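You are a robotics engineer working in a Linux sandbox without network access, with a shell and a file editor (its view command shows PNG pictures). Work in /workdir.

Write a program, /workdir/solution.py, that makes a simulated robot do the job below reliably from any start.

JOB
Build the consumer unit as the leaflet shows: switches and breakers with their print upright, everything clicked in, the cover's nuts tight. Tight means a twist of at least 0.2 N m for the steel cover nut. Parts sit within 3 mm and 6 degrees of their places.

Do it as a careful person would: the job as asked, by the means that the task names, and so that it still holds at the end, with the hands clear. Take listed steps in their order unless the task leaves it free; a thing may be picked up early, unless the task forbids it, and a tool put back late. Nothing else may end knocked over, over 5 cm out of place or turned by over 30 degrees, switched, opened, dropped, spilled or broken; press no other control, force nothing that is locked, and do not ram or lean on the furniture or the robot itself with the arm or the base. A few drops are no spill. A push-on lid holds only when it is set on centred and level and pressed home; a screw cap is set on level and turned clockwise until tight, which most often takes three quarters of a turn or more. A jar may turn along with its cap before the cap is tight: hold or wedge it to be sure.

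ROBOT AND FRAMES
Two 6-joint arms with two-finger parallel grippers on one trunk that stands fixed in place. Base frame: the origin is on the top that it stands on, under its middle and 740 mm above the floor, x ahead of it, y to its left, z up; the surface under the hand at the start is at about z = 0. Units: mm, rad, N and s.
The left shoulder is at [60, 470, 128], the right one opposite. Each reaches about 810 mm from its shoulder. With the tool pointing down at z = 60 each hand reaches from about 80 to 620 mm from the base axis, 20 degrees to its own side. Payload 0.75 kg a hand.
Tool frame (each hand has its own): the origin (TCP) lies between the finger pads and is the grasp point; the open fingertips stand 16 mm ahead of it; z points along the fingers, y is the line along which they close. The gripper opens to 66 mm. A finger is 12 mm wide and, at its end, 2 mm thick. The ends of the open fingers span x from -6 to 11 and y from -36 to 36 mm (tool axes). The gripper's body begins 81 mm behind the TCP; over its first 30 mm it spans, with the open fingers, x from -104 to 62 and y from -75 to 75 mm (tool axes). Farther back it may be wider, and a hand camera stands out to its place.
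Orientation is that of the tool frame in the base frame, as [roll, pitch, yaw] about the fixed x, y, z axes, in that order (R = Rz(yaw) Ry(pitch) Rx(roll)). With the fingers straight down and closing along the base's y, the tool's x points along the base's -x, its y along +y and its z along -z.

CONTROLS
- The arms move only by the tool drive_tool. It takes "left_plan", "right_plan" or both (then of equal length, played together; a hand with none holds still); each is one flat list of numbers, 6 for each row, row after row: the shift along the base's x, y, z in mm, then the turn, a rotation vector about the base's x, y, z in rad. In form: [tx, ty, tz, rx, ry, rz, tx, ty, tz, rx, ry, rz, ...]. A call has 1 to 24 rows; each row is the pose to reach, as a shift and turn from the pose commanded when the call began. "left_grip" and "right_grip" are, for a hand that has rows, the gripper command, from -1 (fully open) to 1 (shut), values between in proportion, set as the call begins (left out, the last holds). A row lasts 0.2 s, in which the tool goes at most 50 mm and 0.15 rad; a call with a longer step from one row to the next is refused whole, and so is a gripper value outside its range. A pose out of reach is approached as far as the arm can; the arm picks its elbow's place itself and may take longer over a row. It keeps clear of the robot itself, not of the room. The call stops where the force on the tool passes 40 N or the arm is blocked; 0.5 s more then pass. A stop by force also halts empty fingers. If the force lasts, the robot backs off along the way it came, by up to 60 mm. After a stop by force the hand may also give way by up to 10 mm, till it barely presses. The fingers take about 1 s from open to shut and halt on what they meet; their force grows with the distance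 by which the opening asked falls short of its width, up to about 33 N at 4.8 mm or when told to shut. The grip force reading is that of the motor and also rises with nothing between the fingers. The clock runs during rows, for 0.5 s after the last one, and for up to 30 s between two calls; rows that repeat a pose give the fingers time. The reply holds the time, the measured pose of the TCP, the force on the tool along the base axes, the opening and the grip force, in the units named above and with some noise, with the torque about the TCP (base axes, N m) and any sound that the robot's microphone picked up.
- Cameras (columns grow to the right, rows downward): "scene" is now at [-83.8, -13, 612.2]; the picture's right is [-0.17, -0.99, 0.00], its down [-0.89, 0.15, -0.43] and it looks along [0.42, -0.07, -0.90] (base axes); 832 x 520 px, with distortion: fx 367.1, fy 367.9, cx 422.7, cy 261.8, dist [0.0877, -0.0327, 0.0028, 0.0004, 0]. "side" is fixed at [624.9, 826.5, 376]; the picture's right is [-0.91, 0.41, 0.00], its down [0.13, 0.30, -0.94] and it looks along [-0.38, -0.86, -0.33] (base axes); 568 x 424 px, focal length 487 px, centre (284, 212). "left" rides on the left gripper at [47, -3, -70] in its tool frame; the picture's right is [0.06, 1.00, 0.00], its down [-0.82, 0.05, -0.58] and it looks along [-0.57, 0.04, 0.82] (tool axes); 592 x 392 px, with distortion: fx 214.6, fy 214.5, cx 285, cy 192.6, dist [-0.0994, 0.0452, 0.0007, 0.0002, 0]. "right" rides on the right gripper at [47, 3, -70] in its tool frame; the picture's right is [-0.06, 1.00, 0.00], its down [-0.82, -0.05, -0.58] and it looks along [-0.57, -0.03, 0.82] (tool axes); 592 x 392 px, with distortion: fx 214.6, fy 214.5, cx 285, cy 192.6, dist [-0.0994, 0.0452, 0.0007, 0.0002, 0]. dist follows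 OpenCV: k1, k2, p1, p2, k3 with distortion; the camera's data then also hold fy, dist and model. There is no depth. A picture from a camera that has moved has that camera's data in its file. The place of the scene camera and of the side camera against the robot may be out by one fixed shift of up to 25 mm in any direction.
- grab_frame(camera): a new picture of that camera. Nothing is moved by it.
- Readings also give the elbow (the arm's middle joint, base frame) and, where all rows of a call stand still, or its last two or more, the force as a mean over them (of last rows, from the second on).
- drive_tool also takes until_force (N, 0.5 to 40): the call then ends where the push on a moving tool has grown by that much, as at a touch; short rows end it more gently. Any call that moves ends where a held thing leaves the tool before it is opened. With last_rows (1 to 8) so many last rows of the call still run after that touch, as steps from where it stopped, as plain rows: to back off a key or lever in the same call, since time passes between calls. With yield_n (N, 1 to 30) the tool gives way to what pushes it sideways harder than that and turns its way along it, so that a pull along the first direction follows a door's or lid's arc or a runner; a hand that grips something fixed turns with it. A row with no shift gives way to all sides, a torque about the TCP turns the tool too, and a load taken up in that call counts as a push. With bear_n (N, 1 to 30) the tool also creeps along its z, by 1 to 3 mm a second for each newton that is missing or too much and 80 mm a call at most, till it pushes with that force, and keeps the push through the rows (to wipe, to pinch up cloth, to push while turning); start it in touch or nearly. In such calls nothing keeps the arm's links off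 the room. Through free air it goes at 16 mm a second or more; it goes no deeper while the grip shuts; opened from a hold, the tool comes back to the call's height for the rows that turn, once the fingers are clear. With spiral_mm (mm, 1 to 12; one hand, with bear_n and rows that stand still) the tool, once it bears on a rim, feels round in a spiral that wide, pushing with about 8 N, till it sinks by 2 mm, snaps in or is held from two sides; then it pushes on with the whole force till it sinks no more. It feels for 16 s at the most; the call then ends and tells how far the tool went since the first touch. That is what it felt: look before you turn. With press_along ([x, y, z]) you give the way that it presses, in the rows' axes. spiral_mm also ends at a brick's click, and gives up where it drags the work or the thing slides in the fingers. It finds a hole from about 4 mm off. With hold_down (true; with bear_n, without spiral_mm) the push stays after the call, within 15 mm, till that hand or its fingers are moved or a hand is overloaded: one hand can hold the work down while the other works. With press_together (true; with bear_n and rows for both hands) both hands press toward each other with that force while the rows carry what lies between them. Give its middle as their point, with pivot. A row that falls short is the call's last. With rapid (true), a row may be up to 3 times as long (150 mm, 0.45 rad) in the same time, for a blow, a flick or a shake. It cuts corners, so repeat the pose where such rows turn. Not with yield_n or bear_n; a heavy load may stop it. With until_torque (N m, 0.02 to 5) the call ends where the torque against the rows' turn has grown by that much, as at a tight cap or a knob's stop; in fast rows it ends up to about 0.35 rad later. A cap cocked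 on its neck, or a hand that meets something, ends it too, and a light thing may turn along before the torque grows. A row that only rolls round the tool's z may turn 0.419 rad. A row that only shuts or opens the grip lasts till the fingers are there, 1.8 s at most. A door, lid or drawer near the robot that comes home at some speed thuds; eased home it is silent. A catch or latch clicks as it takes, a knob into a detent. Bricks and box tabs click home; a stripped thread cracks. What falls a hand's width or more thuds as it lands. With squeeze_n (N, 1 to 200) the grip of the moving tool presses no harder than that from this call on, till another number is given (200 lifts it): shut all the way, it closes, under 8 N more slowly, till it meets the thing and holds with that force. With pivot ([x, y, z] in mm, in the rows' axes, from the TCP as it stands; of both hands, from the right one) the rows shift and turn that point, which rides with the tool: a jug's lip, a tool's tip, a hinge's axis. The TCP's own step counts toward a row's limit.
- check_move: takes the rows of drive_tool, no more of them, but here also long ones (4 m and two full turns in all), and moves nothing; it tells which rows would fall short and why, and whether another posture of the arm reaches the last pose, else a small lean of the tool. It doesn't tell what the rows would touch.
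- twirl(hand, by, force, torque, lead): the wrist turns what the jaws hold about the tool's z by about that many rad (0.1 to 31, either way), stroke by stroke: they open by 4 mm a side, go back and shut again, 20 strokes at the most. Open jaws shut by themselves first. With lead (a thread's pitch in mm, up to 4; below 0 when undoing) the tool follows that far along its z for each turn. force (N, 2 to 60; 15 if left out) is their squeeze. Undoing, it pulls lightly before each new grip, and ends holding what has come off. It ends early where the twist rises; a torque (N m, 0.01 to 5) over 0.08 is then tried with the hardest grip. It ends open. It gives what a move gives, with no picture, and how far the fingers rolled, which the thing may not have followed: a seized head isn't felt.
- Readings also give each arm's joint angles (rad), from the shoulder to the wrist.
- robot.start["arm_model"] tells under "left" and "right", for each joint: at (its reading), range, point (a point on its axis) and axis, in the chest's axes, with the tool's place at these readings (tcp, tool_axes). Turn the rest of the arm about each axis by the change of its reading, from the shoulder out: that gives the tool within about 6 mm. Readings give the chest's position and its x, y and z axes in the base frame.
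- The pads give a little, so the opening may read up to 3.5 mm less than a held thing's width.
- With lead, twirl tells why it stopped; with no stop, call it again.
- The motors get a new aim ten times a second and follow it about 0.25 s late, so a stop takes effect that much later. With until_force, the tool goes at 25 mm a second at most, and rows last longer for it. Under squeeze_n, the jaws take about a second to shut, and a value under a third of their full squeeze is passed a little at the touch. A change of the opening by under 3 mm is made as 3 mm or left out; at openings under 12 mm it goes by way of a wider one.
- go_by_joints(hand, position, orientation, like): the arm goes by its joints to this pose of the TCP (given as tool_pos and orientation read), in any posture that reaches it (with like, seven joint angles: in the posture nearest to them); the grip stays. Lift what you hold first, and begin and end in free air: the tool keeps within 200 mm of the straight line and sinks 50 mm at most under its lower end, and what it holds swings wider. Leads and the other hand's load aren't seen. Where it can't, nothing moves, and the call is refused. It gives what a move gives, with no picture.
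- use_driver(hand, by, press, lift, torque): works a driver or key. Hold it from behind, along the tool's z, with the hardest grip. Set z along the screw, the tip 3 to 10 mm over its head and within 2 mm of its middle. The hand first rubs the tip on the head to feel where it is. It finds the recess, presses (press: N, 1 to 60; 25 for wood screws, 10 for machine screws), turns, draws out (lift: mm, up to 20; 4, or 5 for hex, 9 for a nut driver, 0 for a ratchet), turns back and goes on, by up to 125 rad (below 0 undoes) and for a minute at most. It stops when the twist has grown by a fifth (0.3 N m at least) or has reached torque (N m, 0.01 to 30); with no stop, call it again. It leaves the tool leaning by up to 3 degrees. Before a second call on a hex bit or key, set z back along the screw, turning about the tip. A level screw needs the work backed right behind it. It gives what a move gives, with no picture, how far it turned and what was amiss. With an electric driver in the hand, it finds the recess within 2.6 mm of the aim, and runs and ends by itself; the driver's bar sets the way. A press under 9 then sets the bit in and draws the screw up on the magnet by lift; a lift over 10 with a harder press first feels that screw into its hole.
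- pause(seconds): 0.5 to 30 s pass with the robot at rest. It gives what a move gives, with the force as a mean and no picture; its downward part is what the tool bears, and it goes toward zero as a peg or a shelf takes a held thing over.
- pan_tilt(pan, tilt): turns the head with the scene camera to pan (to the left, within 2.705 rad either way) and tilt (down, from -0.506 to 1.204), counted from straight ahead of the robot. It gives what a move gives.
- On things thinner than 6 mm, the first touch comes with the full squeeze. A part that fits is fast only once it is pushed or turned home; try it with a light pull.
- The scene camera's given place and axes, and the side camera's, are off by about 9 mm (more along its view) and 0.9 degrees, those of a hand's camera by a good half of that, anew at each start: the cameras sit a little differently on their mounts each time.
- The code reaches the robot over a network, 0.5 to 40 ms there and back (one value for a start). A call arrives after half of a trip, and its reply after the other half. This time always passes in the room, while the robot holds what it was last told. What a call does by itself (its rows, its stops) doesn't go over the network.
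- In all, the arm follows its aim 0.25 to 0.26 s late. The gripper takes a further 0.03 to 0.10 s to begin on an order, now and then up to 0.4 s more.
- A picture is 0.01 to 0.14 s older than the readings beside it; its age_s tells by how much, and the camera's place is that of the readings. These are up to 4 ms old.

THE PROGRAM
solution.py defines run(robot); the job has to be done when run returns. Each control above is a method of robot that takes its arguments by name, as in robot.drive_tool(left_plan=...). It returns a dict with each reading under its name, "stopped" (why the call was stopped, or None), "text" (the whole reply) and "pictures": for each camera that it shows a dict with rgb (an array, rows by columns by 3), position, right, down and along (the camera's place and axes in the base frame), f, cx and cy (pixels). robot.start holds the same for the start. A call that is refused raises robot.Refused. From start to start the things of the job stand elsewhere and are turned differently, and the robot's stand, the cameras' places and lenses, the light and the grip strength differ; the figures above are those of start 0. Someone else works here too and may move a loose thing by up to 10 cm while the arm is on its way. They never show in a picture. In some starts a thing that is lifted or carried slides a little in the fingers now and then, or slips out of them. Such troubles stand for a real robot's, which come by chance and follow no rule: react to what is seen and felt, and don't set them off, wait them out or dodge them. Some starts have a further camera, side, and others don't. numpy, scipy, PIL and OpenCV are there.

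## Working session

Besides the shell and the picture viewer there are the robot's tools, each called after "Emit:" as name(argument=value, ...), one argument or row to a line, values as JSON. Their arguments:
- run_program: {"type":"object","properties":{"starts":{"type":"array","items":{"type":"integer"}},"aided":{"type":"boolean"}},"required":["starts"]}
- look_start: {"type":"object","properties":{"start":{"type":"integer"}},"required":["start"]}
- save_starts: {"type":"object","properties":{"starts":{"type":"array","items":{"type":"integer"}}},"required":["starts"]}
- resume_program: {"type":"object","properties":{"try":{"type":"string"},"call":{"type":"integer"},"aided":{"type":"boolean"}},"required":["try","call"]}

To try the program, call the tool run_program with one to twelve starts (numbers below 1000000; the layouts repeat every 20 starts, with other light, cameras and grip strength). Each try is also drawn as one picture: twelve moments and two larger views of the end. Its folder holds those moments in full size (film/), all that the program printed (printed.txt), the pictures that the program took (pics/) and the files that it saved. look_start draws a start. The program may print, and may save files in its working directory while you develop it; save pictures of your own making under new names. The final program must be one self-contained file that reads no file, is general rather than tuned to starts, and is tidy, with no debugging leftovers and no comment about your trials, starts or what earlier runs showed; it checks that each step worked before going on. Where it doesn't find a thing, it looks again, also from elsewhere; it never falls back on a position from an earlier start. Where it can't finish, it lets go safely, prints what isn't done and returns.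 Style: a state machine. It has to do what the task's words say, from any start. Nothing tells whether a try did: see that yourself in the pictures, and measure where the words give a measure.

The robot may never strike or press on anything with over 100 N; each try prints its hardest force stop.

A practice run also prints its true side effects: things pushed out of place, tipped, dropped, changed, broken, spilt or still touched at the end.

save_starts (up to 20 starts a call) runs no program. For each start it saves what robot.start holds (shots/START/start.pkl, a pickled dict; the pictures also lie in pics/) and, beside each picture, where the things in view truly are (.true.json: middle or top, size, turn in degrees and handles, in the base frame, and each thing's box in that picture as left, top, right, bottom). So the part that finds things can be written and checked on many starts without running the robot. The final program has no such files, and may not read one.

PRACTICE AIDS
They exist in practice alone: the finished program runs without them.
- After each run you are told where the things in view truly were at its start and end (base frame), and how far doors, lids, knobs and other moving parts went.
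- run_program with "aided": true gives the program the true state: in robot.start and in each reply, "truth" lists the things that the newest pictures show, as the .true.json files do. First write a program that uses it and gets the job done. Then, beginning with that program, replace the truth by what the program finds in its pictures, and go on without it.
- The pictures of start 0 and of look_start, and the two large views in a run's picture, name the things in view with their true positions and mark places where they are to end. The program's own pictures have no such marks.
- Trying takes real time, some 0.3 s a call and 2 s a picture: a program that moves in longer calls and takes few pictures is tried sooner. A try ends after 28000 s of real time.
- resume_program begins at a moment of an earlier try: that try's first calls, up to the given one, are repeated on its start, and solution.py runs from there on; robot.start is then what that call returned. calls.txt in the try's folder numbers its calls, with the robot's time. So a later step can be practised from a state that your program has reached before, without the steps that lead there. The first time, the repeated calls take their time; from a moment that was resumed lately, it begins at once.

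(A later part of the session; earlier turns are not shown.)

View /workdir/tmp/a.png

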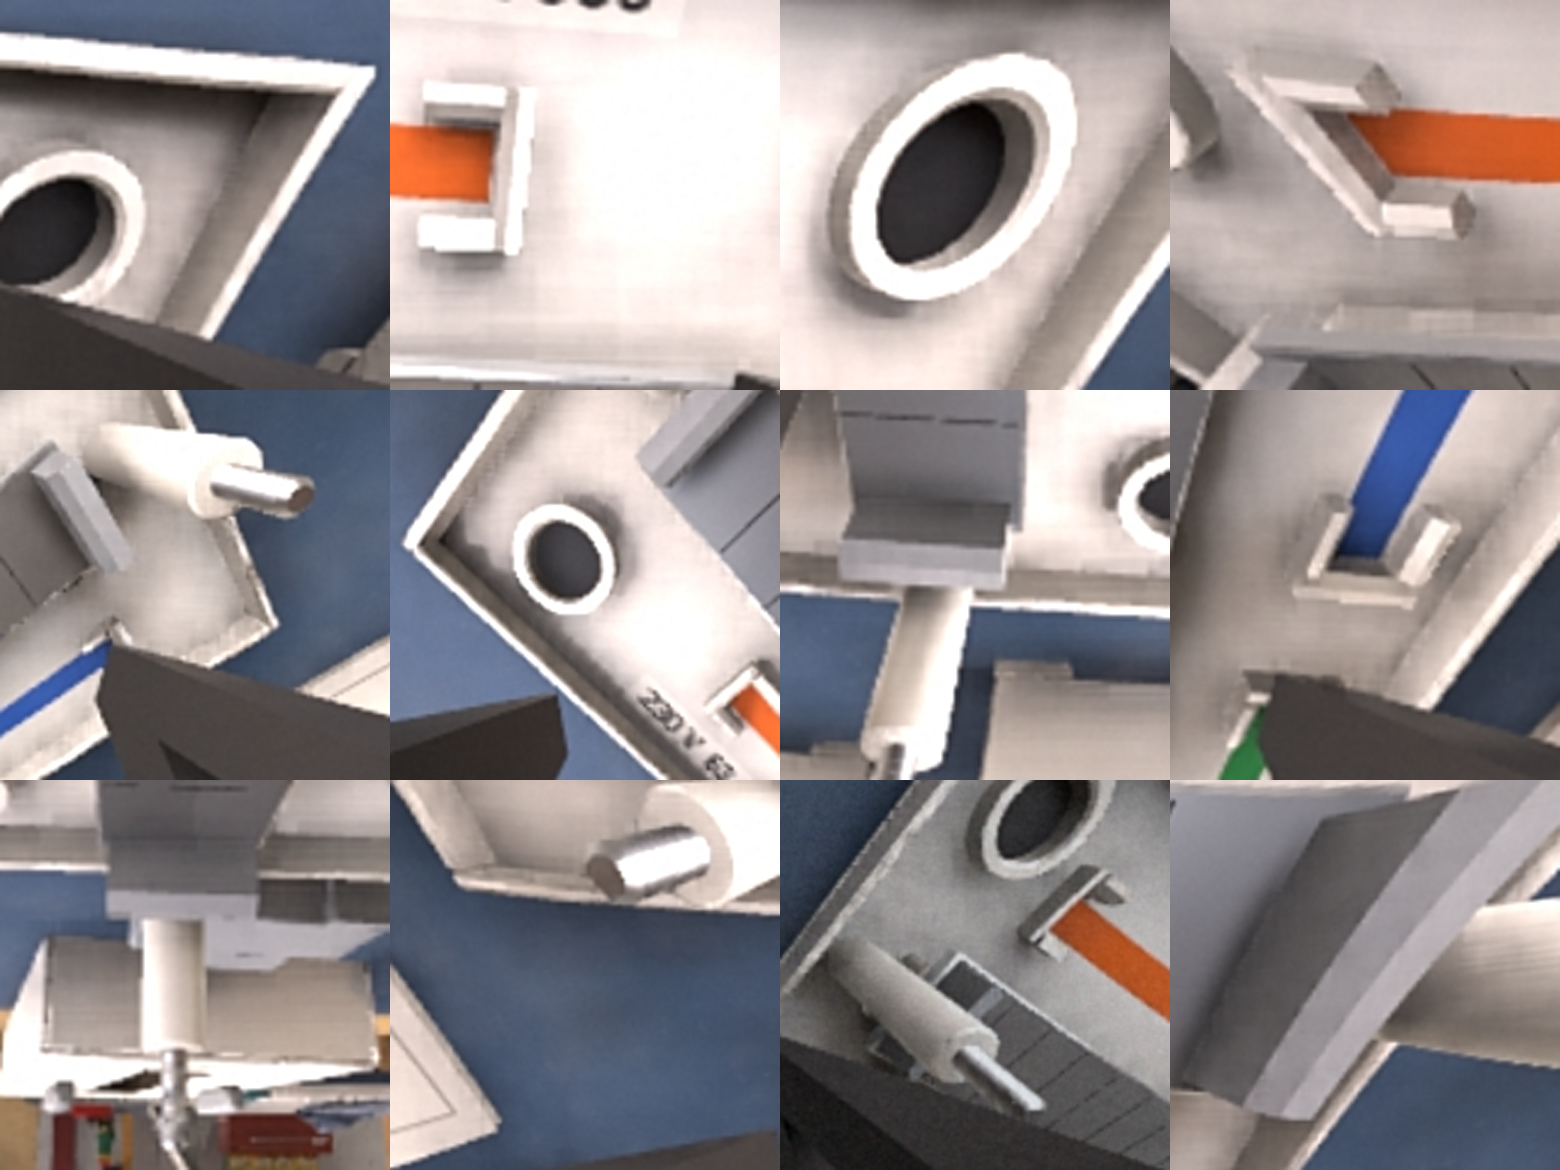

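```bash
cd /workdir; ls; ls dev src runs; wc -l src/* dev/*
```

```text
dev
pics
runs
shots
solution.py
src
start0
tmp
dev:
k0.py
mk.py
mont.py
pm.py

runs:
002_start1
003_start4
004_start4
005_start0
005_start11
005_start13
005_start2
006_start1
006_start2
006_start3
006_start5

src:
a_geometry.py
b_solids.py
d_vision.py
  107 src/a_geometry.py
  145 src/b_solids.py
  162 src/d_vision.py
   70 dev/k0.py
   29 dev/mk.py
   15 dev/mont.py
   21 dev/pm.py
  549 total
```

```bash
cd /workdir; cat src/a_geometry.py src/b_solids.py
```

```text
"""Builds the consumer unit that the leaflet shows.

The parts are found by fitting solid models to the edges in the pictures; the same fits calibrate
the soft arms while they work. A planner strings picks, hand-overs and set-downs together until a
hand holds a part the way it goes in, and a state machine carries that out and checks each step.
Lengths are in mm, angles in rad, poses are 4 x 4 matrices.
"""
import itertools
import math
from math import pi, radians

import cv2
import numpy as np
from numpy.linalg import norm
from scipy.spatial import ConvexHull
from scipy.spatial.transform import Rotation

cv2.setNumThreads(1)


# ---------------------------------------------------------------- poses

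UP = np.array([0.0, 0.0, 1.0])


def rot_x(a):
    c, s = math.cos(a), math.sin(a)
    return np.array([[1, 0, 0], [0, c, -s], [0, s, c]])


def rot_y(a):
    c, s = math.cos(a), math.sin(a)
    return np.array([[c, 0, s], [0, 1, 0], [-s, 0, c]])


def rot_z(a):
    c, s = math.cos(a), math.sin(a)
    return np.array([[c, -s, 0], [s, c, 0], [0, 0, 1]])


def rot(vector):
    return cv2.Rodrigues(np.asarray(vector, float))[0]


def turn_of(R):
    """The rotation vector of a rotation matrix."""
    v = np.array([R[2, 1] - R[1, 2], R[0, 2] - R[2, 0], R[1, 0] - R[0, 1]]) / 2
    s, c = norm(v), (R[0, 0] + R[1, 1] + R[2, 2] - 1) / 2
    if c < -0.9:
        return Rotation.from_matrix(R[:3, :3]).as_rotvec()
    return v * (math.atan2(s, c) / s) if s > 1e-9 else v


def pose(R=None, p=(0, 0, 0)):
    T = np.eye(4)
    if R is not None:
        T[:3, :3] = R
    T[:3, 3] = p
    return T


def inverse(T):
    return pose(T[:3, :3].T, -T[:3, :3].T @ T[:3, 3])


def apply(T, points):
    return np.asarray(points, float) @ T[:3, :3].T + T[:3, 3]


def shifted(T, by):
    return pose(T[:3, :3], T[:3, 3] + by)


def nudged(T, step):
    """T shifted by step[:3] and turned about its own origin by step[3:], in the outer axes."""
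    return pose(rot(step[3:]) @ T[:3, :3], T[:3, 3] + step[:3])


def difference(A, B):
    """The step that nudges B into A."""
    return np.concatenate([A[:3, 3] - B[:3, 3], turn_of(A[:3, :3] @ B[:3, :3].T)])


def blend(A, B, share):
    return nudged(A, difference(B, A) * share)


def skew(v):
    return np.array([[0, -v[2], v[1]], [v[2], 0, -v[0]], [-v[1], v[0], 0]])


def unit(v):
    return v / (norm(v, axis=-1, keepdims=True) + 1e-12)


def wrapped(a):
    return (a + pi) % (2 * pi) - pi


def heading(v):
    return math.atan2(v[1], v[0])


def rot_between(a, b):
    """The shortest rotation that takes the direction a to b."""
    axis = np.cross(a, b)
    return rot(unit(axis) * math.atan2(norm(axis), np.dot(a, b)))


# ---------------------------------------------------------------- solid models

# A material's look under white light: the logs of red and of blue over green, how far these may
# stray, and the range of its brightest channel.
MATERIALS = {
    'white': (0.00, 0.00, 0.07, 85, 255),
    'grey': (-0.04, 0.08, 0.07, 60, 215),
    'rail': (-0.02, 0.04, 0.08, 55, 190),
    'black': (0.00, 0.02, 0.12, 0, 85),
    'steel': (0.00, 0.00, 0.12, 20, 255),
    'brass': (0.20, -0.60, 0.30, 40, 255),
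    'copper': (0.45, -0.30, 0.30, 30, 255),
    'orange': (0.80, -0.65, 0.25, 90, 255),
    'red': (1.10, 0.00, 0.30, 70, 255),
    'yellow': (0.18, -1.30, 0.35, 110, 255),
    'green': (-0.80, -0.55, 0.22, 45, 230),
    'blue': (-0.55, 0.62, 0.17, 70, 255),
    'mat': (-0.30, 0.32, 0.09, 45, 175),
    'wood': (0.18, -0.35, 0.11, 70, 240),
    'robot': (0.00, 0.00, 0.12, 0, 120),
}
MATERIAL = {name: i for i, name in enumerate(MATERIALS)}
LOOKS = np.array(list(MATERIALS.values()), np.float32)
NOTHING = -1


def box(x, y, z, material):
    return np.array(list(itertools.product(x, y, z)), float), material


def slab(x, profile, material):
    """A convex profile in y and z, drawn out along x."""
    return np.array([(a, y, z) for a in x for y, z in profile], float), material


def lathe(x, y, profile, material, sides=20):
    """A convex profile of radius and z, turned about the upright through x, y."""
    angles = np.arange(sides) * 2 * pi / sides
    wider = 1 + (pi / sides) ** 2 / 3
    return np.array([(x + r * wider * math.cos(a), y + r * wider * math.sin(a), z)
                     for r, z in profile for a in angles]), material


def ring(x, y, profile, material, sides=16):
    angles = np.arange(sides + 1) * 2 * pi / sides
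    wider = 1 + (pi / sides) ** 2 / 3
    return [(np.array([(x + r * wider * math.cos(a), y + r * wider * math.sin(a), z)
                       for r, z in profile for a in angles[i:i + 2]]), material) for i in range(sides)]


def facets(corners):
    """The planes, the edges and the triangles of a convex solid."""
    hull = ConvexHull(corners)
    planes, of_triangle = [], []
    for equation in hull.equations:
        same = [i for i, p in enumerate(planes) if np.abs(p - equation).max() < 1e-5]
        of_triangle.append(same[0] if same else len(planes))
        if not same:
            planes.append(equation)
    edges = []
    for i, (triangle, neighbours) in enumerate(zip(hull.simplices, hull.neighbors)):
        for k, j in enumerate(neighbours):
            if i < j and of_triangle[i] != of_triangle[j]:
                edges.append((corners[np.delete(triangle, k)], hull.equations[i, :3], hull.equations[j, :3]))
    return np.array(planes), edges, [(corners[t], e[:3]) for t, e in zip(hull.simplices, hull.equations)]


class Shape:
    """A union of convex solids, with points spread over its edges and faces."""

    def __init__(self, solids, pitch=1.2):
        planes, first, paint, edge_rows, face_rows = [], [], [], [], []
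        draw = np.random.default_rng(0)
        for corners, material in solids:
            own, edges, triangles = facets(corners)
            first.append(len(paint))
            planes.append(own)
            paint += [MATERIAL[material]] * len(own)
            for (a, b), left, right in edges:
                n = max(1, round(norm(b - a) / pitch))
                edge_rows += [(*(a + (b - a) * (i + 0.5) / n), *((b - a) / n), *left, *right) for i in range(n)]
            for (a, b, c), normal in triangles:
                n = int(norm(np.cross(b - a, c - a)) / 2 / (2.5 * pitch) ** 2 + draw.random())
                face_rows += [(*p, *normal, MATERIAL[material])
                              for p in draw.dirichlet((1, 1, 1), n) @ np.array([a, b, c])]
        self.solids = solids
        self.planes = np.vstack(planes).astype(np.float32)
        self.first, self.paint = np.array(first), np.array(paint)
        self.corners = np.vstack([corners for corners, _ in solids])
        self.low, self.high = self.corners.min(0), self.corners.max(0)
        self.middle, self.radius = (self.low + self.high) / 2, norm(self.high - self.low) / 2
        self.solid_middle = np.array([(c.min(0) + c.max(0)) / 2 for c, _ in solids])
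        self.solid_radius = np.array([norm(c.max(0) - c.min(0)) / 2 for c, _ in solids])
        self.hull = self.corners[ConvexHull(self.corners).vertices]
        edge_rows, face_rows = np.array(edge_rows), np.array(face_rows)
        edge_rows = edge_rows[self.distance(edge_rows[:, :3]) > -0.05]
        face_rows = face_rows[self.distance(face_rows[:, :3] + 0.05 * face_rows[:, 3:6]) > 0]
        self.edge, self.run, self.left, self.right = np.split(edge_rows, 4, axis=1)
        self.sharp = (self.left * self.right).sum(1) < math.cos(radians(28))
        self.edge_lot = np.arange(len(self.edge)) * 0.6180339887 % 1
        self.face, self.face_normal = face_rows[:, :3], face_rows[:, 3:6]
        self.face_paint, self.face_lot = face_rows[:, 6].astype(int), draw.random(len(face_rows))

    def distance(self, points):
        """Roughly how far points lie outside the shape; below zero inside."""
        heights = self.planes[:, :3] @ np.asarray(points, np.float32).T + self.planes[:, 3:]
        return np.maximum.reduceat(heights, self.first).min(0)

    def cast(self, eye, rays):
        """Where unit rays from the eye first meet the shape: the distance and the plane."""
        depth, plane = np.full(len(rays), np.inf, np.float32), np.zeros(len(rays), int)
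        offset = self.solid_middle - eye
        along = rays @ offset.T
        near = ((offset ** 2).sum(1) - along ** 2 < self.solid_radius ** 2) & (along > -self.solid_radius)
        ends = np.append(self.first[1:], len(self.planes))
        heights = self.planes[:, :3] @ eye + self.planes[:, 3]
        for k in np.flatnonzero(near.any(0)):
            which, own = np.flatnonzero(near[:, k]), slice(self.first[k], ends[k])
            slope = self.planes[own, :3] @ rays[which].T + 1e-12
            at = -heights[own, None] / slope
            entering = np.where(slope < 0, at, -np.inf)
            enter, leave = entering.max(0), np.where(slope > 0, at, np.inf).min(0)
            hit = (enter < leave) & (enter > 0) & (enter < depth[which])
            depth[which[hit]] = enter[hit]
            plane[which[hit]] = entering[:, hit].argmax(0) + self.first[k]
        return depth, plane


def cast(placed, rays):
    """Casts unit rays from a camera into shapes placed in its frame: distance, material, normal."""
    depth, paint = np.full(len(rays), np.inf, np.float32), np.full(len(rays), NOTHING)
    normal = np.zeros((len(rays), 3))
    for shape, T in placed:
        middle = apply(T, shape.middle)
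        along = rays @ middle
        which = np.flatnonzero((middle @ middle - along ** 2 < shape.radius ** 2) & (along > -shape.radius))
        if len(which):
            reach, plane = shape.cast(-T[:3, :3].T @ T[:3, 3], rays[which] @ T[:3, :3])
            nearer = reach < depth[which]
            which, plane = which[nearer], plane[nearer]
            depth[which], paint[which] = reach[nearer], shape.paint[plane]
            normal[which] = shape.planes[plane, :3] @ T[:3, :3].T
    return depth, paint, normal
```

```bash
cd /workdir; cat src/d_vision.py; cat dev/pm.py dev/mk.py dev/mont.py
```

```text
# ---------------------------------------------------------------- fitting models to pictures

class Picture:
    """A picture freed of its lens distortion and colour cast."""

    lens_maps = {}

    def __init__(self, shot, gains=(1, 1, 1)):
        self.height, self.width = shot['rgb'].shape[:2]
        self.f, self.centre = float(shot['f']), np.array([shot['cx'], shot['cy']], float)
        self.given = pose(np.array([shot['right'], shot['down'], shot['along']]).T, shot['position'])
        self.given[:3, :3] = Rotation.from_matrix(self.given[:3, :3]).as_matrix()
        lens = (self.f, shot.get('fy', self.f), *self.centre, *shot.get('dist', [0] * 5))
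        if lens not in self.lens_maps:
            f, fy, cx, cy = lens[:4]
            u, v = cv2.initUndistortRectifyMap(
                np.array([[f, 0, cx], [0, fy, cy], [0, 0, 1]]), np.array(lens[4:], float), None,
                np.array([[f, 0, cx], [0, f, cy], [0, 0, 1]]), (self.width, self.height), cv2.CV_32FC1)
            self.lens_maps[lens] = u, v, (u > 2) & (v > 2) & (u < self.width - 3) & (v < self.height - 3)
        u, v, self.valid = self.lens_maps[lens]
        flat = cv2.remap(shot['rgb'].astype(np.float32), u, v, cv2.INTER_CUBIC, borderMode=cv2.BORDER_REPLICATE)
        self.rgb = np.maximum(cv2.GaussianBlur(flat, (0, 0), 0.6), 0) * np.float32(gains)

    def project(self, points):
        return points[..., :2] / np.maximum(points[..., 2:], 1e-3) * self.f + self.centre

    def rays(self, pixels):
        flat = (np.asarray(pixels, float) - self.centre) / self.f
        return unit(np.concatenate([flat, np.ones_like(flat[..., :1])], -1))

    def shows(self, points, margin=3):
        u, v = np.moveaxis(self.project(points), -1, 0)
        within = (points[..., 2] > 15) & (u > margin) & (v > margin) & (u < self.width - 1 - margin) \
            & (v < self.height - 1 - margin)
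        return within & self.valid[np.where(within, v, 0).astype(int), np.where(within, u, 0).astype(int)]

    def colours(self, pixels):
        pixels = np.asarray(pixels, np.float32)
        grid = pixels.reshape(len(pixels), -1, 2)
        found = cv2.remap(self.rgb, grid, None, cv2.INTER_LINEAR, borderMode=cv2.BORDER_REPLICATE)
        return found.reshape(*pixels.shape[:-1], 3)


def tints(rgb):
    logs = np.log(rgb + 15)
    return logs[..., 0] - logs[..., 1], logs[..., 2] - logs[..., 1], np.maximum(
        np.maximum(rgb[..., 0], rgb[..., 1]), rgb[..., 2])


def likeness(tint, material):
    """How well colours suit a material, from 0 to 1."""
    red, blue, bright = tint
    want_red, want_blue, spread, dimmest, brightest = np.moveaxis(LOOKS[material], -1, 0)
    off = ((red - want_red) ** 2 + (blue - want_blue) ** 2) / (2.2 * spread) ** 2
    off = off + (np.maximum(np.maximum(dimmest - bright, bright - brightest), 0) / 20) ** 2
    return 1 / (1 + off ** 2)


class Outline:
    """The points of a shape's edges that a camera should see, and what lies on either side."""

    def __init__(self, picture, shape, T, others, spacing=3.0, most=450):
        eye = -T[:3, :3].T @ T[:3, 3]
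        sight = eye - shape.edge
        left, right = (shape.left * sight).sum(1) > 0, (shape.right * sight).sum(1) > 0
        which = np.flatnonzero((left != right) | (left & shape.sharp))
        points = apply(T, shape.edge[which])
        step = picture.project(points + shape.run[which] @ T[:3, :3].T) - picture.project(points)
        share = norm(step, axis=1) * picture.shows(points) / spacing
        keep = shape.edge_lot[which] < share * min(1, 2.5 * most / (np.minimum(share, 1).sum() + 1))
        which, points = which[keep], points[keep]
        normal = unit(step[keep])[:, ::-1] * (1, -1)
        placed = [(shape, T), *others]
        keep = cast(placed, unit(points))[0] > norm(points, axis=1) - 0.4
        which, points, normal = which[keep], points[keep], normal[keep]
        pixels = picture.project(points)
        depth, paint, facing = cast(placed, picture.rays(np.vstack([pixels - 0.7 * normal, pixels + 0.7 * normal])))
        depth, paint, facing = np.minimum(depth, 1e4).reshape(2, -1), paint.reshape(2, -1), facing.reshape(2, -1, 3)
        distance = norm(points, axis=1)
        broken = (depth.max(0) > distance + 2 + 5 * distance / picture.f) | ((facing[0] * facing[1]).sum(1) < 0.85)
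        keep = ((paint[0] != paint[1]) | broken) & (paint != MATERIAL['robot']).all(0) \
            & (depth.min(0) > distance - 2 - 5 * distance / picture.f)
        self.points, self.run = shape.edge[which[keep]], shape.run[which[keep]]
        self.pixels, self.normal, self.paint = pixels[keep], normal[keep], paint[:, keep]
        self.weight = np.where(self.paint[0] != self.paint[1], 1.0, 0.35)

    def __len__(self):
        return len(self.points)

    def evidence(self, picture, reach):
        """How much it looks like the expected edge at each whole step across it, and the gradient."""
        steps = np.arange(-reach - 3, reach + 4)
        across = self.pixels[:, None] + steps[:, None] * self.normal[:, None]
        aside = self.normal[:, None, ::-1] * (1, -1)
        colours = (picture.colours(across - aside) + picture.colours(across) + picture.colours(across + aside)) / 3
        gradient = norm(colours[:, 4:-2] - colours[:, 2:-4], axis=2) / 2
        tint = tints(colours)
        suits = []
        for side, part in ((0, np.s_[:, 1:-5]), (1, np.s_[:, 5:-1])):
            own, other, seen = self.paint[side][:, None], self.paint[1 - side][:, None], [t[part] for t in tint]
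            suits.append(0.2 + 0.8 * np.where(own == NOTHING, 1 - 0.6 * likeness(seen, other), likeness(seen, own)))
        return gradient ** 2 / (gradient ** 2 + 7 ** 2) * suits[0] * suits[1], gradient

    def candidates(self, picture, reach, count=3):
        """The likeliest places of each edge point across the edge, and their scores."""
        score, gradient = self.evidence(picture, reach + 1)
        before, here, after = gradient[:, :-2], gradient[:, 1:-1], gradient[:, 2:]
        score = np.where((here >= before) & (here > after), score[:, 1:-1], 0)
        offset = np.arange(-reach, reach + 1) + np.clip(
            (after - before) / (2 * np.maximum(2 * here - before - after, 1e-3)), -0.5, 0.5)
        best = np.argsort(-score, axis=1)[:, :count]
        return np.take_along_axis(offset, best, 1), np.take_along_axis(score, best, 1)

    def slopes(self, picture, T):
        """The points' offsets across their edges at the pose T, and how these change as T is nudged."""
        arm = self.points @ T[:3, :3].T
        points = arm + T[:3, 3]
        flat = points[:, :2] / points[:, 2:]
        by_shift = np.column_stack([self.normal, -(self.normal * flat).sum(1)]) * (picture.f / points[:, 2:])
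        offset = ((flat * picture.f + picture.centre - self.pixels) * self.normal).sum(1)
        return offset, np.hstack([by_shift, np.cross(arm, by_shift)])


class Fit:
    """A shape's pose in a camera's frame, refined from a guess with the given covariance."""

    def __init__(self, picture, shape, guess, covariance, others=(), reaches=(8, 4, 3)):
        self.pose, self.information, self.match, self.support = guess, np.zeros((6, 6)), 0.0, 0.0
        self.pull = np.zeros(6)
        prior = np.linalg.inv(covariance)
        for reach in reaches:
            outline = self.outline = Outline(picture, shape, self.pose, others, 3.0 if reach < 6 else 4.0)
            if len(outline) < 8:
                self.match = 0.0
                return
            places, scores = outline.candidates(picture, reach)
            trust = min(1.0, 60 / outline.weight.sum()) / 0.5 ** 2
            for width in np.geomspace(reach * 0.6, max(0.8, reach / 5), 5):
                offset, slopes = outline.slopes(picture, self.pose)
                miss = places - offset[:, None]
                belief = scores * np.exp(-0.5 * (miss / width) ** 2)
                weight = belief / (belief.sum(1, keepdims=True) + 0.08) * outline.weight[:, None] * trust
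                self.information = slopes.T @ (slopes * weight.sum(1)[:, None])
                self.pull = slopes.T @ (weight * miss).sum(1)
                step = np.linalg.solve(self.information + prior, self.pull + prior @ difference(guess, self.pose))
                self.pose, self.pull = nudged(self.pose, step), self.pull - self.information @ step
            self.hits = np.minimum(1, (scores * np.exp(-0.5 * (miss / 1.0) ** 2)).max(1) / 0.35)
            self.support = float(self.hits @ outline.weight)
            self.match = self.support / outline.weight.sum()


def surface(picture, shape, T, others, most=200):
    """Points of a shape's faces that a camera should see: which they are, and their pixels."""
    sight = -T[:3, :3].T @ T[:3, 3] - shape.face
    which = np.flatnonzero((shape.face_normal * unit(sight)).sum(1) > 0.2 + 0.8 * shape.face_lot ** 4)
    which = which[picture.shows(apply(T, shape.face[which]))]
    which = which[np.argsort(shape.face_lot[which])[:most]]
    points = apply(T, shape.face[which])
    keep = cast([(shape, T), *others], unit(points))[0] > norm(points, axis=1) - 0.4
    return which[keep], picture.project(points[keep])
"""parametric models for measuring"""
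def base_solids(p):
    F=p['floor']; S=[box((-140,140),(-80,80),(0,F),'white')]
    t=p['rimt']; H=p['rimh']
    for s in (-1,1):
        S+=[box((-140,140),(s*80,s*(80-t)),(0,H),'white'),box((s*140,s*(140-t)),(-80,80),(0,H),'white')]
        S+=[box((s*p['stop0'],s*p['stop1']),(-p['stopw'],p['stopw']),(F,p['stoph']),'grey')]
        S+=[lathe(s*p['postx'],0,[(p['postr'],F),(p['postr'],p['posth'])],'white'),lathe(s*p['postx'],0,[(p['studr'],p['posth']),(p['studr'],85)],'steel',12)]
        S+=ring(s*p['holex'],p['holey'],[(p['holer'],F),(p['ringr'],F),(p['ringr'],p['ringh']),(p['holer'],p['ringh']-p['ringc']),(p['holer']+p['ringc'],p['ringh'])],'white')
        S+=[lathe(s*p['holex'],p['holey'],[(p['holer']+.2,F),(p['holer']+.2,F+.3)],'black',16)]
    S+=[box((-p['stop0'],p['stop0']),(-p['railw'],p['railw']),(F,p['railh']),'rail')]
    for x,y,l,m in ((p['busx'],p['busy'],62,'orange'),(-p['barx'],p['bary'],40,'blue'),(p['barx'],p['bary'],40,'green')):
        S+=[box((x-l,x+l),(y-p['stripw'],y+p['stripw']),(F,F+.3),m)]
        g=p['gap']; w=p['wall']; h=p['wallh']; c=p['wallc']
        for s in (-1,1):
            S+=[(np.array([(x+s*(l+g+a),y+b,z) for a,z in((0,F),(w,F),(w,h),(c,h),(0,h-p['walld'])) for b in (-6-g-w,6+g+w)]),'white')]
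            for k in (-1,1):
                S+=[slab((x+s*(l+g),x+s*(l-p['walll'])),[(y+k*(6+g+a),z) for a,z in((0,F),(w,F),(w,h),(c,h),(0,h-p['walld']))],'white')]
    return S
BASE=dict(floor=4,rimt=3,rimh=14,stop0=99.5,stop1=106,stopw=17.5,stoph=34,postx=122,postr=8,posth=59,studr=3.5,holex=110,holey=-55,holer=10,ringr=14,ringh=10,ringc=1,
 railw=17.5,railh=12,busx=18,busy=-54,barx=55,bary=55,stripw=6,gap=.5,wall=3,wallh=12,wallc=1.5,walld=2,walll=10)
"""loads the src parts as one namespace"""
import glob,sys,pickle,os,re
sys.path.insert(0,'/workdir/dev')
def source(upto='z'):
    return ''.join(open(f).read() for f in sorted(glob.glob('/workdir/src/*.py')) if os.path.basename(f)[0]<=upto)
def load_src(ns,upto='z'):
    for f in sorted(glob.glob('/workdir/src/*.py')):
        if os.path.basename(f)[0]<=upto: exec(compile(open(f).read(),f,'exec'),ns)
def load(run):
    import cv2,numpy as np
    L=pickle.load(open(f'/workdir/runs/{run}/log.pkl','rb'))
    for e in L: e['pic']['rgb']=cv2.imdecode(np.frombuffer(e['pic']['rgb'],np.uint8),1)[...,::-1].copy()
    return L
def overlay(pic,fits,sc=2,crop=None,pad=25):
    import cv2,numpy as np
    im=cv2.resize(np.clip(pic.rgb,0,255).astype(np.uint8),None,fx=sc,fy=sc,interpolation=cv2.INTER_CUBIC); allp=[]
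    for f in fits:
        o=f.outline
        if not len(o): continue
        px=pic.project(o.points@f.pose[:3,:3].T+f.pose[:3,3]); allp.append(px)
        hits=getattr(f,'hits',np.zeros(len(px)))
        if len(hits)!=len(px): hits=np.zeros(len(px))
        for p,hh,w in zip(px,hits,o.weight):
            c=((0,255,0) if w>.5 else (0,220,255)) if hh>.5 else (255,0,255)
            cv2.circle(im,tuple(np.round(((p+.5)*sc-.5)*8).astype(int)),7,c,-1,cv2.LINE_AA,3)
    if crop=='auto' and allp:
        a=np.vstack(allp); lo=np.maximum(a.min(0)-pad,0); hi=a.max(0)+pad; crop=(*lo,*hi)
    if crop is not None and crop!='auto': im=im[int(crop[1]*sc):int(crop[3]*sc),int(crop[0]*sc):int(crop[2]*sc)]
    return im
import sys; sys.path.insert(0,'/workdir/dev')
import numpy as np,cv2,pickle
def montage(ims,out='/workdir/tmp/a.png',cols=2,labels=None):
    h=max(i.shape[0] for i in ims); w=max(i.shape[1] for i in ims); rows=-(-len(ims)//cols)
    M=np.zeros((rows*h,cols*w,3),np.uint8)
    for k,i in enumerate(ims):
        i=np.ascontiguousarray(i).copy()
        if labels: cv2.putText(i,str(labels[k]),(4,16),0,0.55,(255,255,0),2)
        M[k//cols*h:k//cols*h+i.shape[0],k%cols*w:k%cols*w+i.shape[1]]=i
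    cv2.imwrite(out,M[...,::-1])
if __name__=='__main__':
    from k0 import load
    L=load(sys.argv[1]); idx=eval(sys.argv[2]); sc=float(sys.argv[3]) if len(sys.argv)>3 else 1; cols=int(sys.argv[4]) if len(sys.argv)>4 else 2
    crop=eval(sys.argv[5]) if len(sys.argv)>5 else (0,0,2000,2000)
    montage([cv2.resize(L[i]['pic']['rgb'][crop[1]:crop[3],crop[0]:crop[2]],None,fx=sc,fy=sc,interpolation=cv2.INTER_CUBIC if sc>=1 else cv2.INTER_AREA) for i in idx],cols=cols,labels=[f"{i} {L[i]['tag']}" for i in idx])
```

```bash
cd /workdir; cat dev/k0.py; head -60 tmp/truth.txt
```

```text
"""first exploration helpers"""
import numpy as np, pickle, cv2, math
from scipy.spatial.transform import Rotation as Rot
SIDE={'left':1,'right':-1}
def Rx(a): c,s=math.cos(a),math.sin(a); return np.array([[1,0,0],[0,c,-s],[0,s,c]])
def Ry(a): c,s=math.cos(a),math.sin(a); return np.array([[c,0,s],[0,1,0],[-s,0,c]])
def Rz(a): c,s=math.cos(a),math.sin(a); return np.array([[c,-s,0],[s,c,0],[0,0,1]])
def pose(R=None,p=(0,0,0)):
    T=np.eye(4)
    if R is not None: T[:3,:3]=R
    T[:3,3]=p; return T
def inv(T): return pose(T[:3,:3].T,-T[:3,:3].T@T[:3,3])
def rotvec(R): return Rot.from_matrix(R).as_rotvec()
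def rotm(v): return Rot.from_rotvec(v).as_matrix()
TOOL0=np.array([[0,0,1],[0,1,0],[-1,0,0.]])
def fk(hand,q):
    s=SIDE[hand]; q=np.asarray(q,float)
    if len(q)==7: q=np.delete(q,2)
    R=Rz(-s*q[0])@Ry(q[1]); p=np.array([60,s*470,128.])+R@[60,0,300]
    R=R@Ry(q[2]-math.pi/2); p=p+R@[300,0,0]
    R=R@Rx(-s*q[3])@Ry(q[4])@Rx(-s*q[5]); p=p+R@[199.7,0,0]
    return pose(R@TOOL0,p)
def ik(hand,T):
    s=SIDE[hand]; w=T[:3,3]-199.7*T[:3,2]-[60,s*470,128.]
    az=math.atan2(w[1],w[0]); r=math.hypot(w[0],w[1]); d=math.hypot(r,w[2]); a=math.hypot(60,300); b=300
    if d>a+b-1: return None
    al=math.acos((a*a+d*d-b*b)/(2*a*d)); be=math.acos((a*a+b*b-d*d)/(2*a*b))
    el=math.atan2(w[2],r)+al
    q1=math.atan2(300,60)-el; pit=-el+math.pi-be; q2=pit-q1+math.pi/2
    M=(Rz(az)@Ry(pit)).T@T[:3,:3]@TOOL0.T
    q4=math.acos(np.clip(M[0,0],-1,1)); q3=math.atan2(M[1,0],-M[2,0]); q5=math.atan2(M[0,1],M[0,2])
    return np.array([-s*az,q1,q2,-s*q3,q4,-s*q5])
def tool_R(yaw=0,lean=0,side=0):
    "yaw: heading that camera looks toward; lean>0: fingers point toward heading"
    return Rz(yaw)@Ry(-lean)@Rx(side)@np.diag([-1,1,-1.])
class Rig:
    def __init__(s,robot):
        s.r=robot; s.last=robot.start; s.cmd={h:s.meas(h) for h in SIDE}; s.log=[]; s.truth=robot.start.get('truth')
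    def meas(s,h): return pose(Rot.from_euler('xyz',s.last[h+'_orientation']).as_matrix(),s.last[h+'_tool_pos'])
    def show(s,h,tag=''):
        M=s.meas(h); C=s.cmd[h]
        print(tag,'t',s.last['t'],h,'pos',M[:3,3].round(1),'err',(M[:3,3]-C[:3,3]).round(1),np.degrees(rotvec(M[:3,:3]@C[:3,:3].T)).round(1),'F',s.last[h+'_force'],'w',s.last[h+'_gripper_width'],s.last[h+'_grasp_force'],'stop',s.last['stopped'],[l for l in s.last['text'].split('\n') if 'sound' in l or 'hear' in l])
    def move(s,h,T,grip=None,speed=40,turn=0.14,hold=0,**kw):
        while True:
            C=s.cmd[h]; d=T[:3,3]-C[:3,3]; v=rotvec(T[:3,:3]@C[:3,:3].T)
            n=max(1,math.ceil(np.linalg.norm(d)/speed),math.ceil(np.linalg.norm(v)/turn)); m=min(n,24-hold)
            rows=[np.r_[d,v]*(i+1)/n for i in range(m)]
            if m==n: rows+=[rows[-1]]*hold
            a={h+'_plan':[float(x) for r in rows for x in r]}
            if grip is not None: a[h+'_grip']=float(grip)
            s.last=s.r.drive_tool(**a,**kw)
            s.cmd[h]=pose(rotm(rows[-1][3:])@C[:3,:3],C[:3,3]+rows[-1][:3])
            if s.last['stopped']: s.cmd[h]=s.meas(h); return s.last
            if m==n: return s.last
    def jump(s,h,T):
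        q=ik(h,T)
        s.last=s.r.go_by_joints(hand=h,position=[float(x) for x in T[:3,3]],orientation=[float(x) for x in Rot.from_matrix(T[:3,:3]).as_euler('xyz')],like=[float(x) for x in np.insert(q,2,0)])
        s.cmd[h]=T.copy()
    def snap(s,cam,tag=''):
        r=s.r.grab_frame(camera=cam); p=dict(r['pictures'][cam])
        e=dict(p); e['rgb']=cv2.imencode('.png',p['rgb'][...,::-1])[1].tobytes()
        s.log.append(dict(cam=cam,tag=tag,pic=e,read={k:v for k,v in s.last.items() if k not in('pictures','text','arm_model')},cmd={h:s.cmd[h].copy() for h in SIDE},truth=r.get('truth'),text=r['text']))
        return p
    def save(s): pickle.dump(s.log,open('log.pkl','wb'))
    def thing(s,name):
        return [t for t in s.truth if name in t['name']]
def load(run):
    L=pickle.load(open(f'/workdir/runs/{run}/log.pkl','rb'))
    for e in L: e['pic']['rgb']=cv2.imdecode(np.frombuffer(e['pic']['rgb'],np.uint8),1)[...,::-1].copy()
    return L
--- start 0
   black trip switch [531.0, 280.0, 27.0] [35.0, 82.0, 74.0] 68.0 90 [9.0, 44.0] 
   blue breaker [310.0, 354.0, 46.0] [17.0, 82.0, 74.0] -89.0 0 [9.0, 83.0] 
   blue breaker [313.0, 204.0, 46.0] [17.0, 82.0, 74.0] -89.0 0 [9.0, 83.0] 
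   blue neutral bar [175.0, 149.0, 15.0] [80.0, 12.0, 25.0] -49.0 90 [9.0, 21.0] 
   cable grommet [436.0, 289.0, 20.0] [28.0, 28.0, 21.0] 113.0 0 [9.0, 30.0] 
   cable grommet [493.0, 415.0, 14.0] [28.0, 28.0, 21.0] -176.0 90 [-3.0, 30.0] 
   consumer unit base [367.0, -35.0, 52.0] [280.0, 160.0, 85.0] -89.0 0 [9.0, 94.0] 
   green breaker [311.0, 304.0, 46.0] [17.0, 82.0, 74.0] -89.0 0 [9.0, 83.0] 
   green breaker [438.0, 211.0, 46.0] [17.0, 82.0, 74.0] -89.0 0 [9.0, 83.0] 
   green earth bar [174.0, 14.0, 15.0] [80.0, 12.0, 25.0] 79.0 90 [9.0, 21.0] 
   grey blanking module [420.0, -227.0, 18.0] [17.0, 82.0, 66.0] -128.0 90 [9.0, 26.0] 
   orange busbar [154.0, -149.0, 13.0] [124.0, 12.0, 14.0] -99.0 20 [0.0, 25.0] 
   red main switch [435.0, 341.0, 46.0] [35.0, 82.0, 74.0] -89.0 0 [9.0, 83.0] 
   white front cover [353.0, -360.0, 43.0] [280.0, 160.0, 68.0] 1.0 0 [9.0, 77.0] 
   yellow breaker [312.0, 254.0, 46.0] [17.0, 82.0, 74.0] -89.0 0 [9.0, 83.0] 
   yellow breaker [314.0, 154.0, 46.0] [17.0, 82.0, 74.0] -89.0 0 [9.0, 83.0] 
--- start 1
   black trip switch [288.0, 385.0, 25.0] [35.0, 82.0, 74.0] 89.0 89 [0.0, 50.0] 
   blue breaker [362.0, 181.0, 46.0] [17.0, 82.0, 74.0] -91.0 0 [9.0, 83.0] 
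   blue breaker [365.0, 331.0, 46.0] [17.0, 82.0, 74.0] -91.0 0 [9.0, 83.0] 
   blue neutral bar [196.0, 66.0, 13.0] [80.0, 12.0, 25.0] 156.0 86 [0.0, 27.0] 
   cable grommet [242.0, 238.0, 20.0] [28.0, 28.0, 21.0] -144.0 0 [9.0, 30.0] 
   cable grommet [578.0, 180.0, 20.0] [28.0, 28.0, 21.0] -42.0 0 [9.0, 30.0] 
   consumer unit base [409.0, -60.0, 52.0] [280.0, 160.0, 85.0] -91.0 0 [9.0, 94.0] 
   green breaker [364.0, 281.0, 46.0] [17.0, 82.0, 74.0] -91.0 0 [9.0, 83.0] 
   green breaker [487.0, 184.0, 46.0] [17.0, 82.0, 74.0] -91.0 0 [9.0, 83.0] 
   green earth bar [202.0, -194.0, 15.0] [80.0, 12.0, 25.0] -107.0 90 [9.0, 21.0] 
   grey blanking module [406.0, -245.0, 42.0] [17.0, 82.0, 66.0] -91.0 0 [9.0, 75.0] 
   orange busbar [255.0, -33.0, 16.0] [124.0, 12.0, 14.0] -35.0 0 [9.0, 23.0] 
   red main switch [565.0, 261.0, 27.0] [35.0, 82.0, 74.0] 90.0 90 [9.0, 44.0] 
   white front cover [328.0, -436.0, 43.0] [280.0, 160.0, 68.0] -135.0 0 [9.0, 77.0] 
   yellow breaker [362.0, 131.0, 46.0] [17.0, 82.0, 74.0] -91.0 0 [9.0, 83.0] 
   yellow breaker [363.0, 231.0, 46.0] [17.0, 82.0, 74.0] -91.0 0 [9.0, 83.0] 
--- start 2
   black trip switch [566.0, 231.0, 27.0] [35.0, 82.0, 74.0] 8.0 90 [9.0, 44.0] 
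   blue breaker [363.0, 187.0, 46.0] [17.0, 82.0, 74.0] -91.0 0 [9.0, 83.0] 
   blue breaker [366.0, 337.0, 46.0] [17.0, 82.0, 74.0] -91.0 0 [9.0, 83.0] 
   blue neutral bar [197.0, 285.0, 12.0] [80.0, 12.0, 25.0] -67.0 104 [-2.0, 25.0] 
   cable grommet [290.0, 338.0, 20.0] [28.0, 28.0, 21.0] 75.0 0 [9.0, 30.0] 
   cable grommet [615.0, 391.0, 14.0] [28.0, 28.0, 21.0] 179.0 90 [-5.0, 34.0] 
   consumer unit base [409.0, -53.0, 52.0] [280.0, 160.0, 85.0] -91.0 0 [9.0, 94.0] 
   green breaker [365.0, 287.0, 46.0] [17.0, 82.0, 74.0] -91.0 0 [9.0, 83.0] 
   green breaker [489.0, 190.0, 46.0] [17.0, 82.0, 74.0] -91.0 0 [9.0, 83.0] 
   green earth bar [189.0, 100.0, 12.0] [80.0, 12.0, 25.0] -34.0 95 [-1.0, 25.0] 
   grey blanking module [406.0, -238.0, 42.0] [17.0, 82.0, 66.0] -91.0 0 [9.0, 75.0] 
   orange busbar [223.0, -138.0, 16.0] [124.0, 12.0, 14.0] 169.0 0 [9.0, 23.0] 
   red main switch [465.0, 380.0, 26.0] [35.0, 82.0, 74.0] 89.0 82 [0.0, 53.0] 
   white front cover [400.0, -464.0, 43.0] [280.0, 160.0, 68.0] 108.0 0 [9.0, 77.0] 
   yellow breaker [363.0, 137.0, 46.0] [17.0, 82.0, 74.0] -91.0 0 [9.0, 83.0] 
   yellow breaker [364.0, 237.0, 46.0] [17.0, 82.0, 74.0] -91.0 0 [9.0, 83.0] 
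--- start 3
   black trip switch [240.0, 326.0, 27.0] [35.0, 82.0, 74.0] -174.0 90 [9.0, 44.0] 
   blue breaker [372.0, 177.0, 46.0] [17.0, 82.0, 74.0] -91.0 0 [9.0, 83.0] 
   blue breaker [374.0, 327.0, 46.0] [17.0, 82.0, 74.0] -91.0 0 [9.0, 83.0] 
   blue neutral bar [207.0, -30.0, 14.0] [80.0, 12.0, 25.0] 30.0 85 [0.0, 27.0] 
   cable grommet [306.0, 355.0, 20.0] [28.0, 28.0, 21.0] 89.0 0 [9.0, 30.0] 
   cable grommet [542.0, 242.0, 20.0] [28.0, 28.0, 21.0] 4.0 0 [9.0, 30.0] 
   consumer unit base [419.0, -64.0, 52.0] [280.0, 160.0, 85.0] -91.0 0 [9.0, 94.0] 
   green breaker [373.0, 277.0, 46.0] [17.0, 82.0, 74.0] -91.0 0 [9.0, 83.0] 
```

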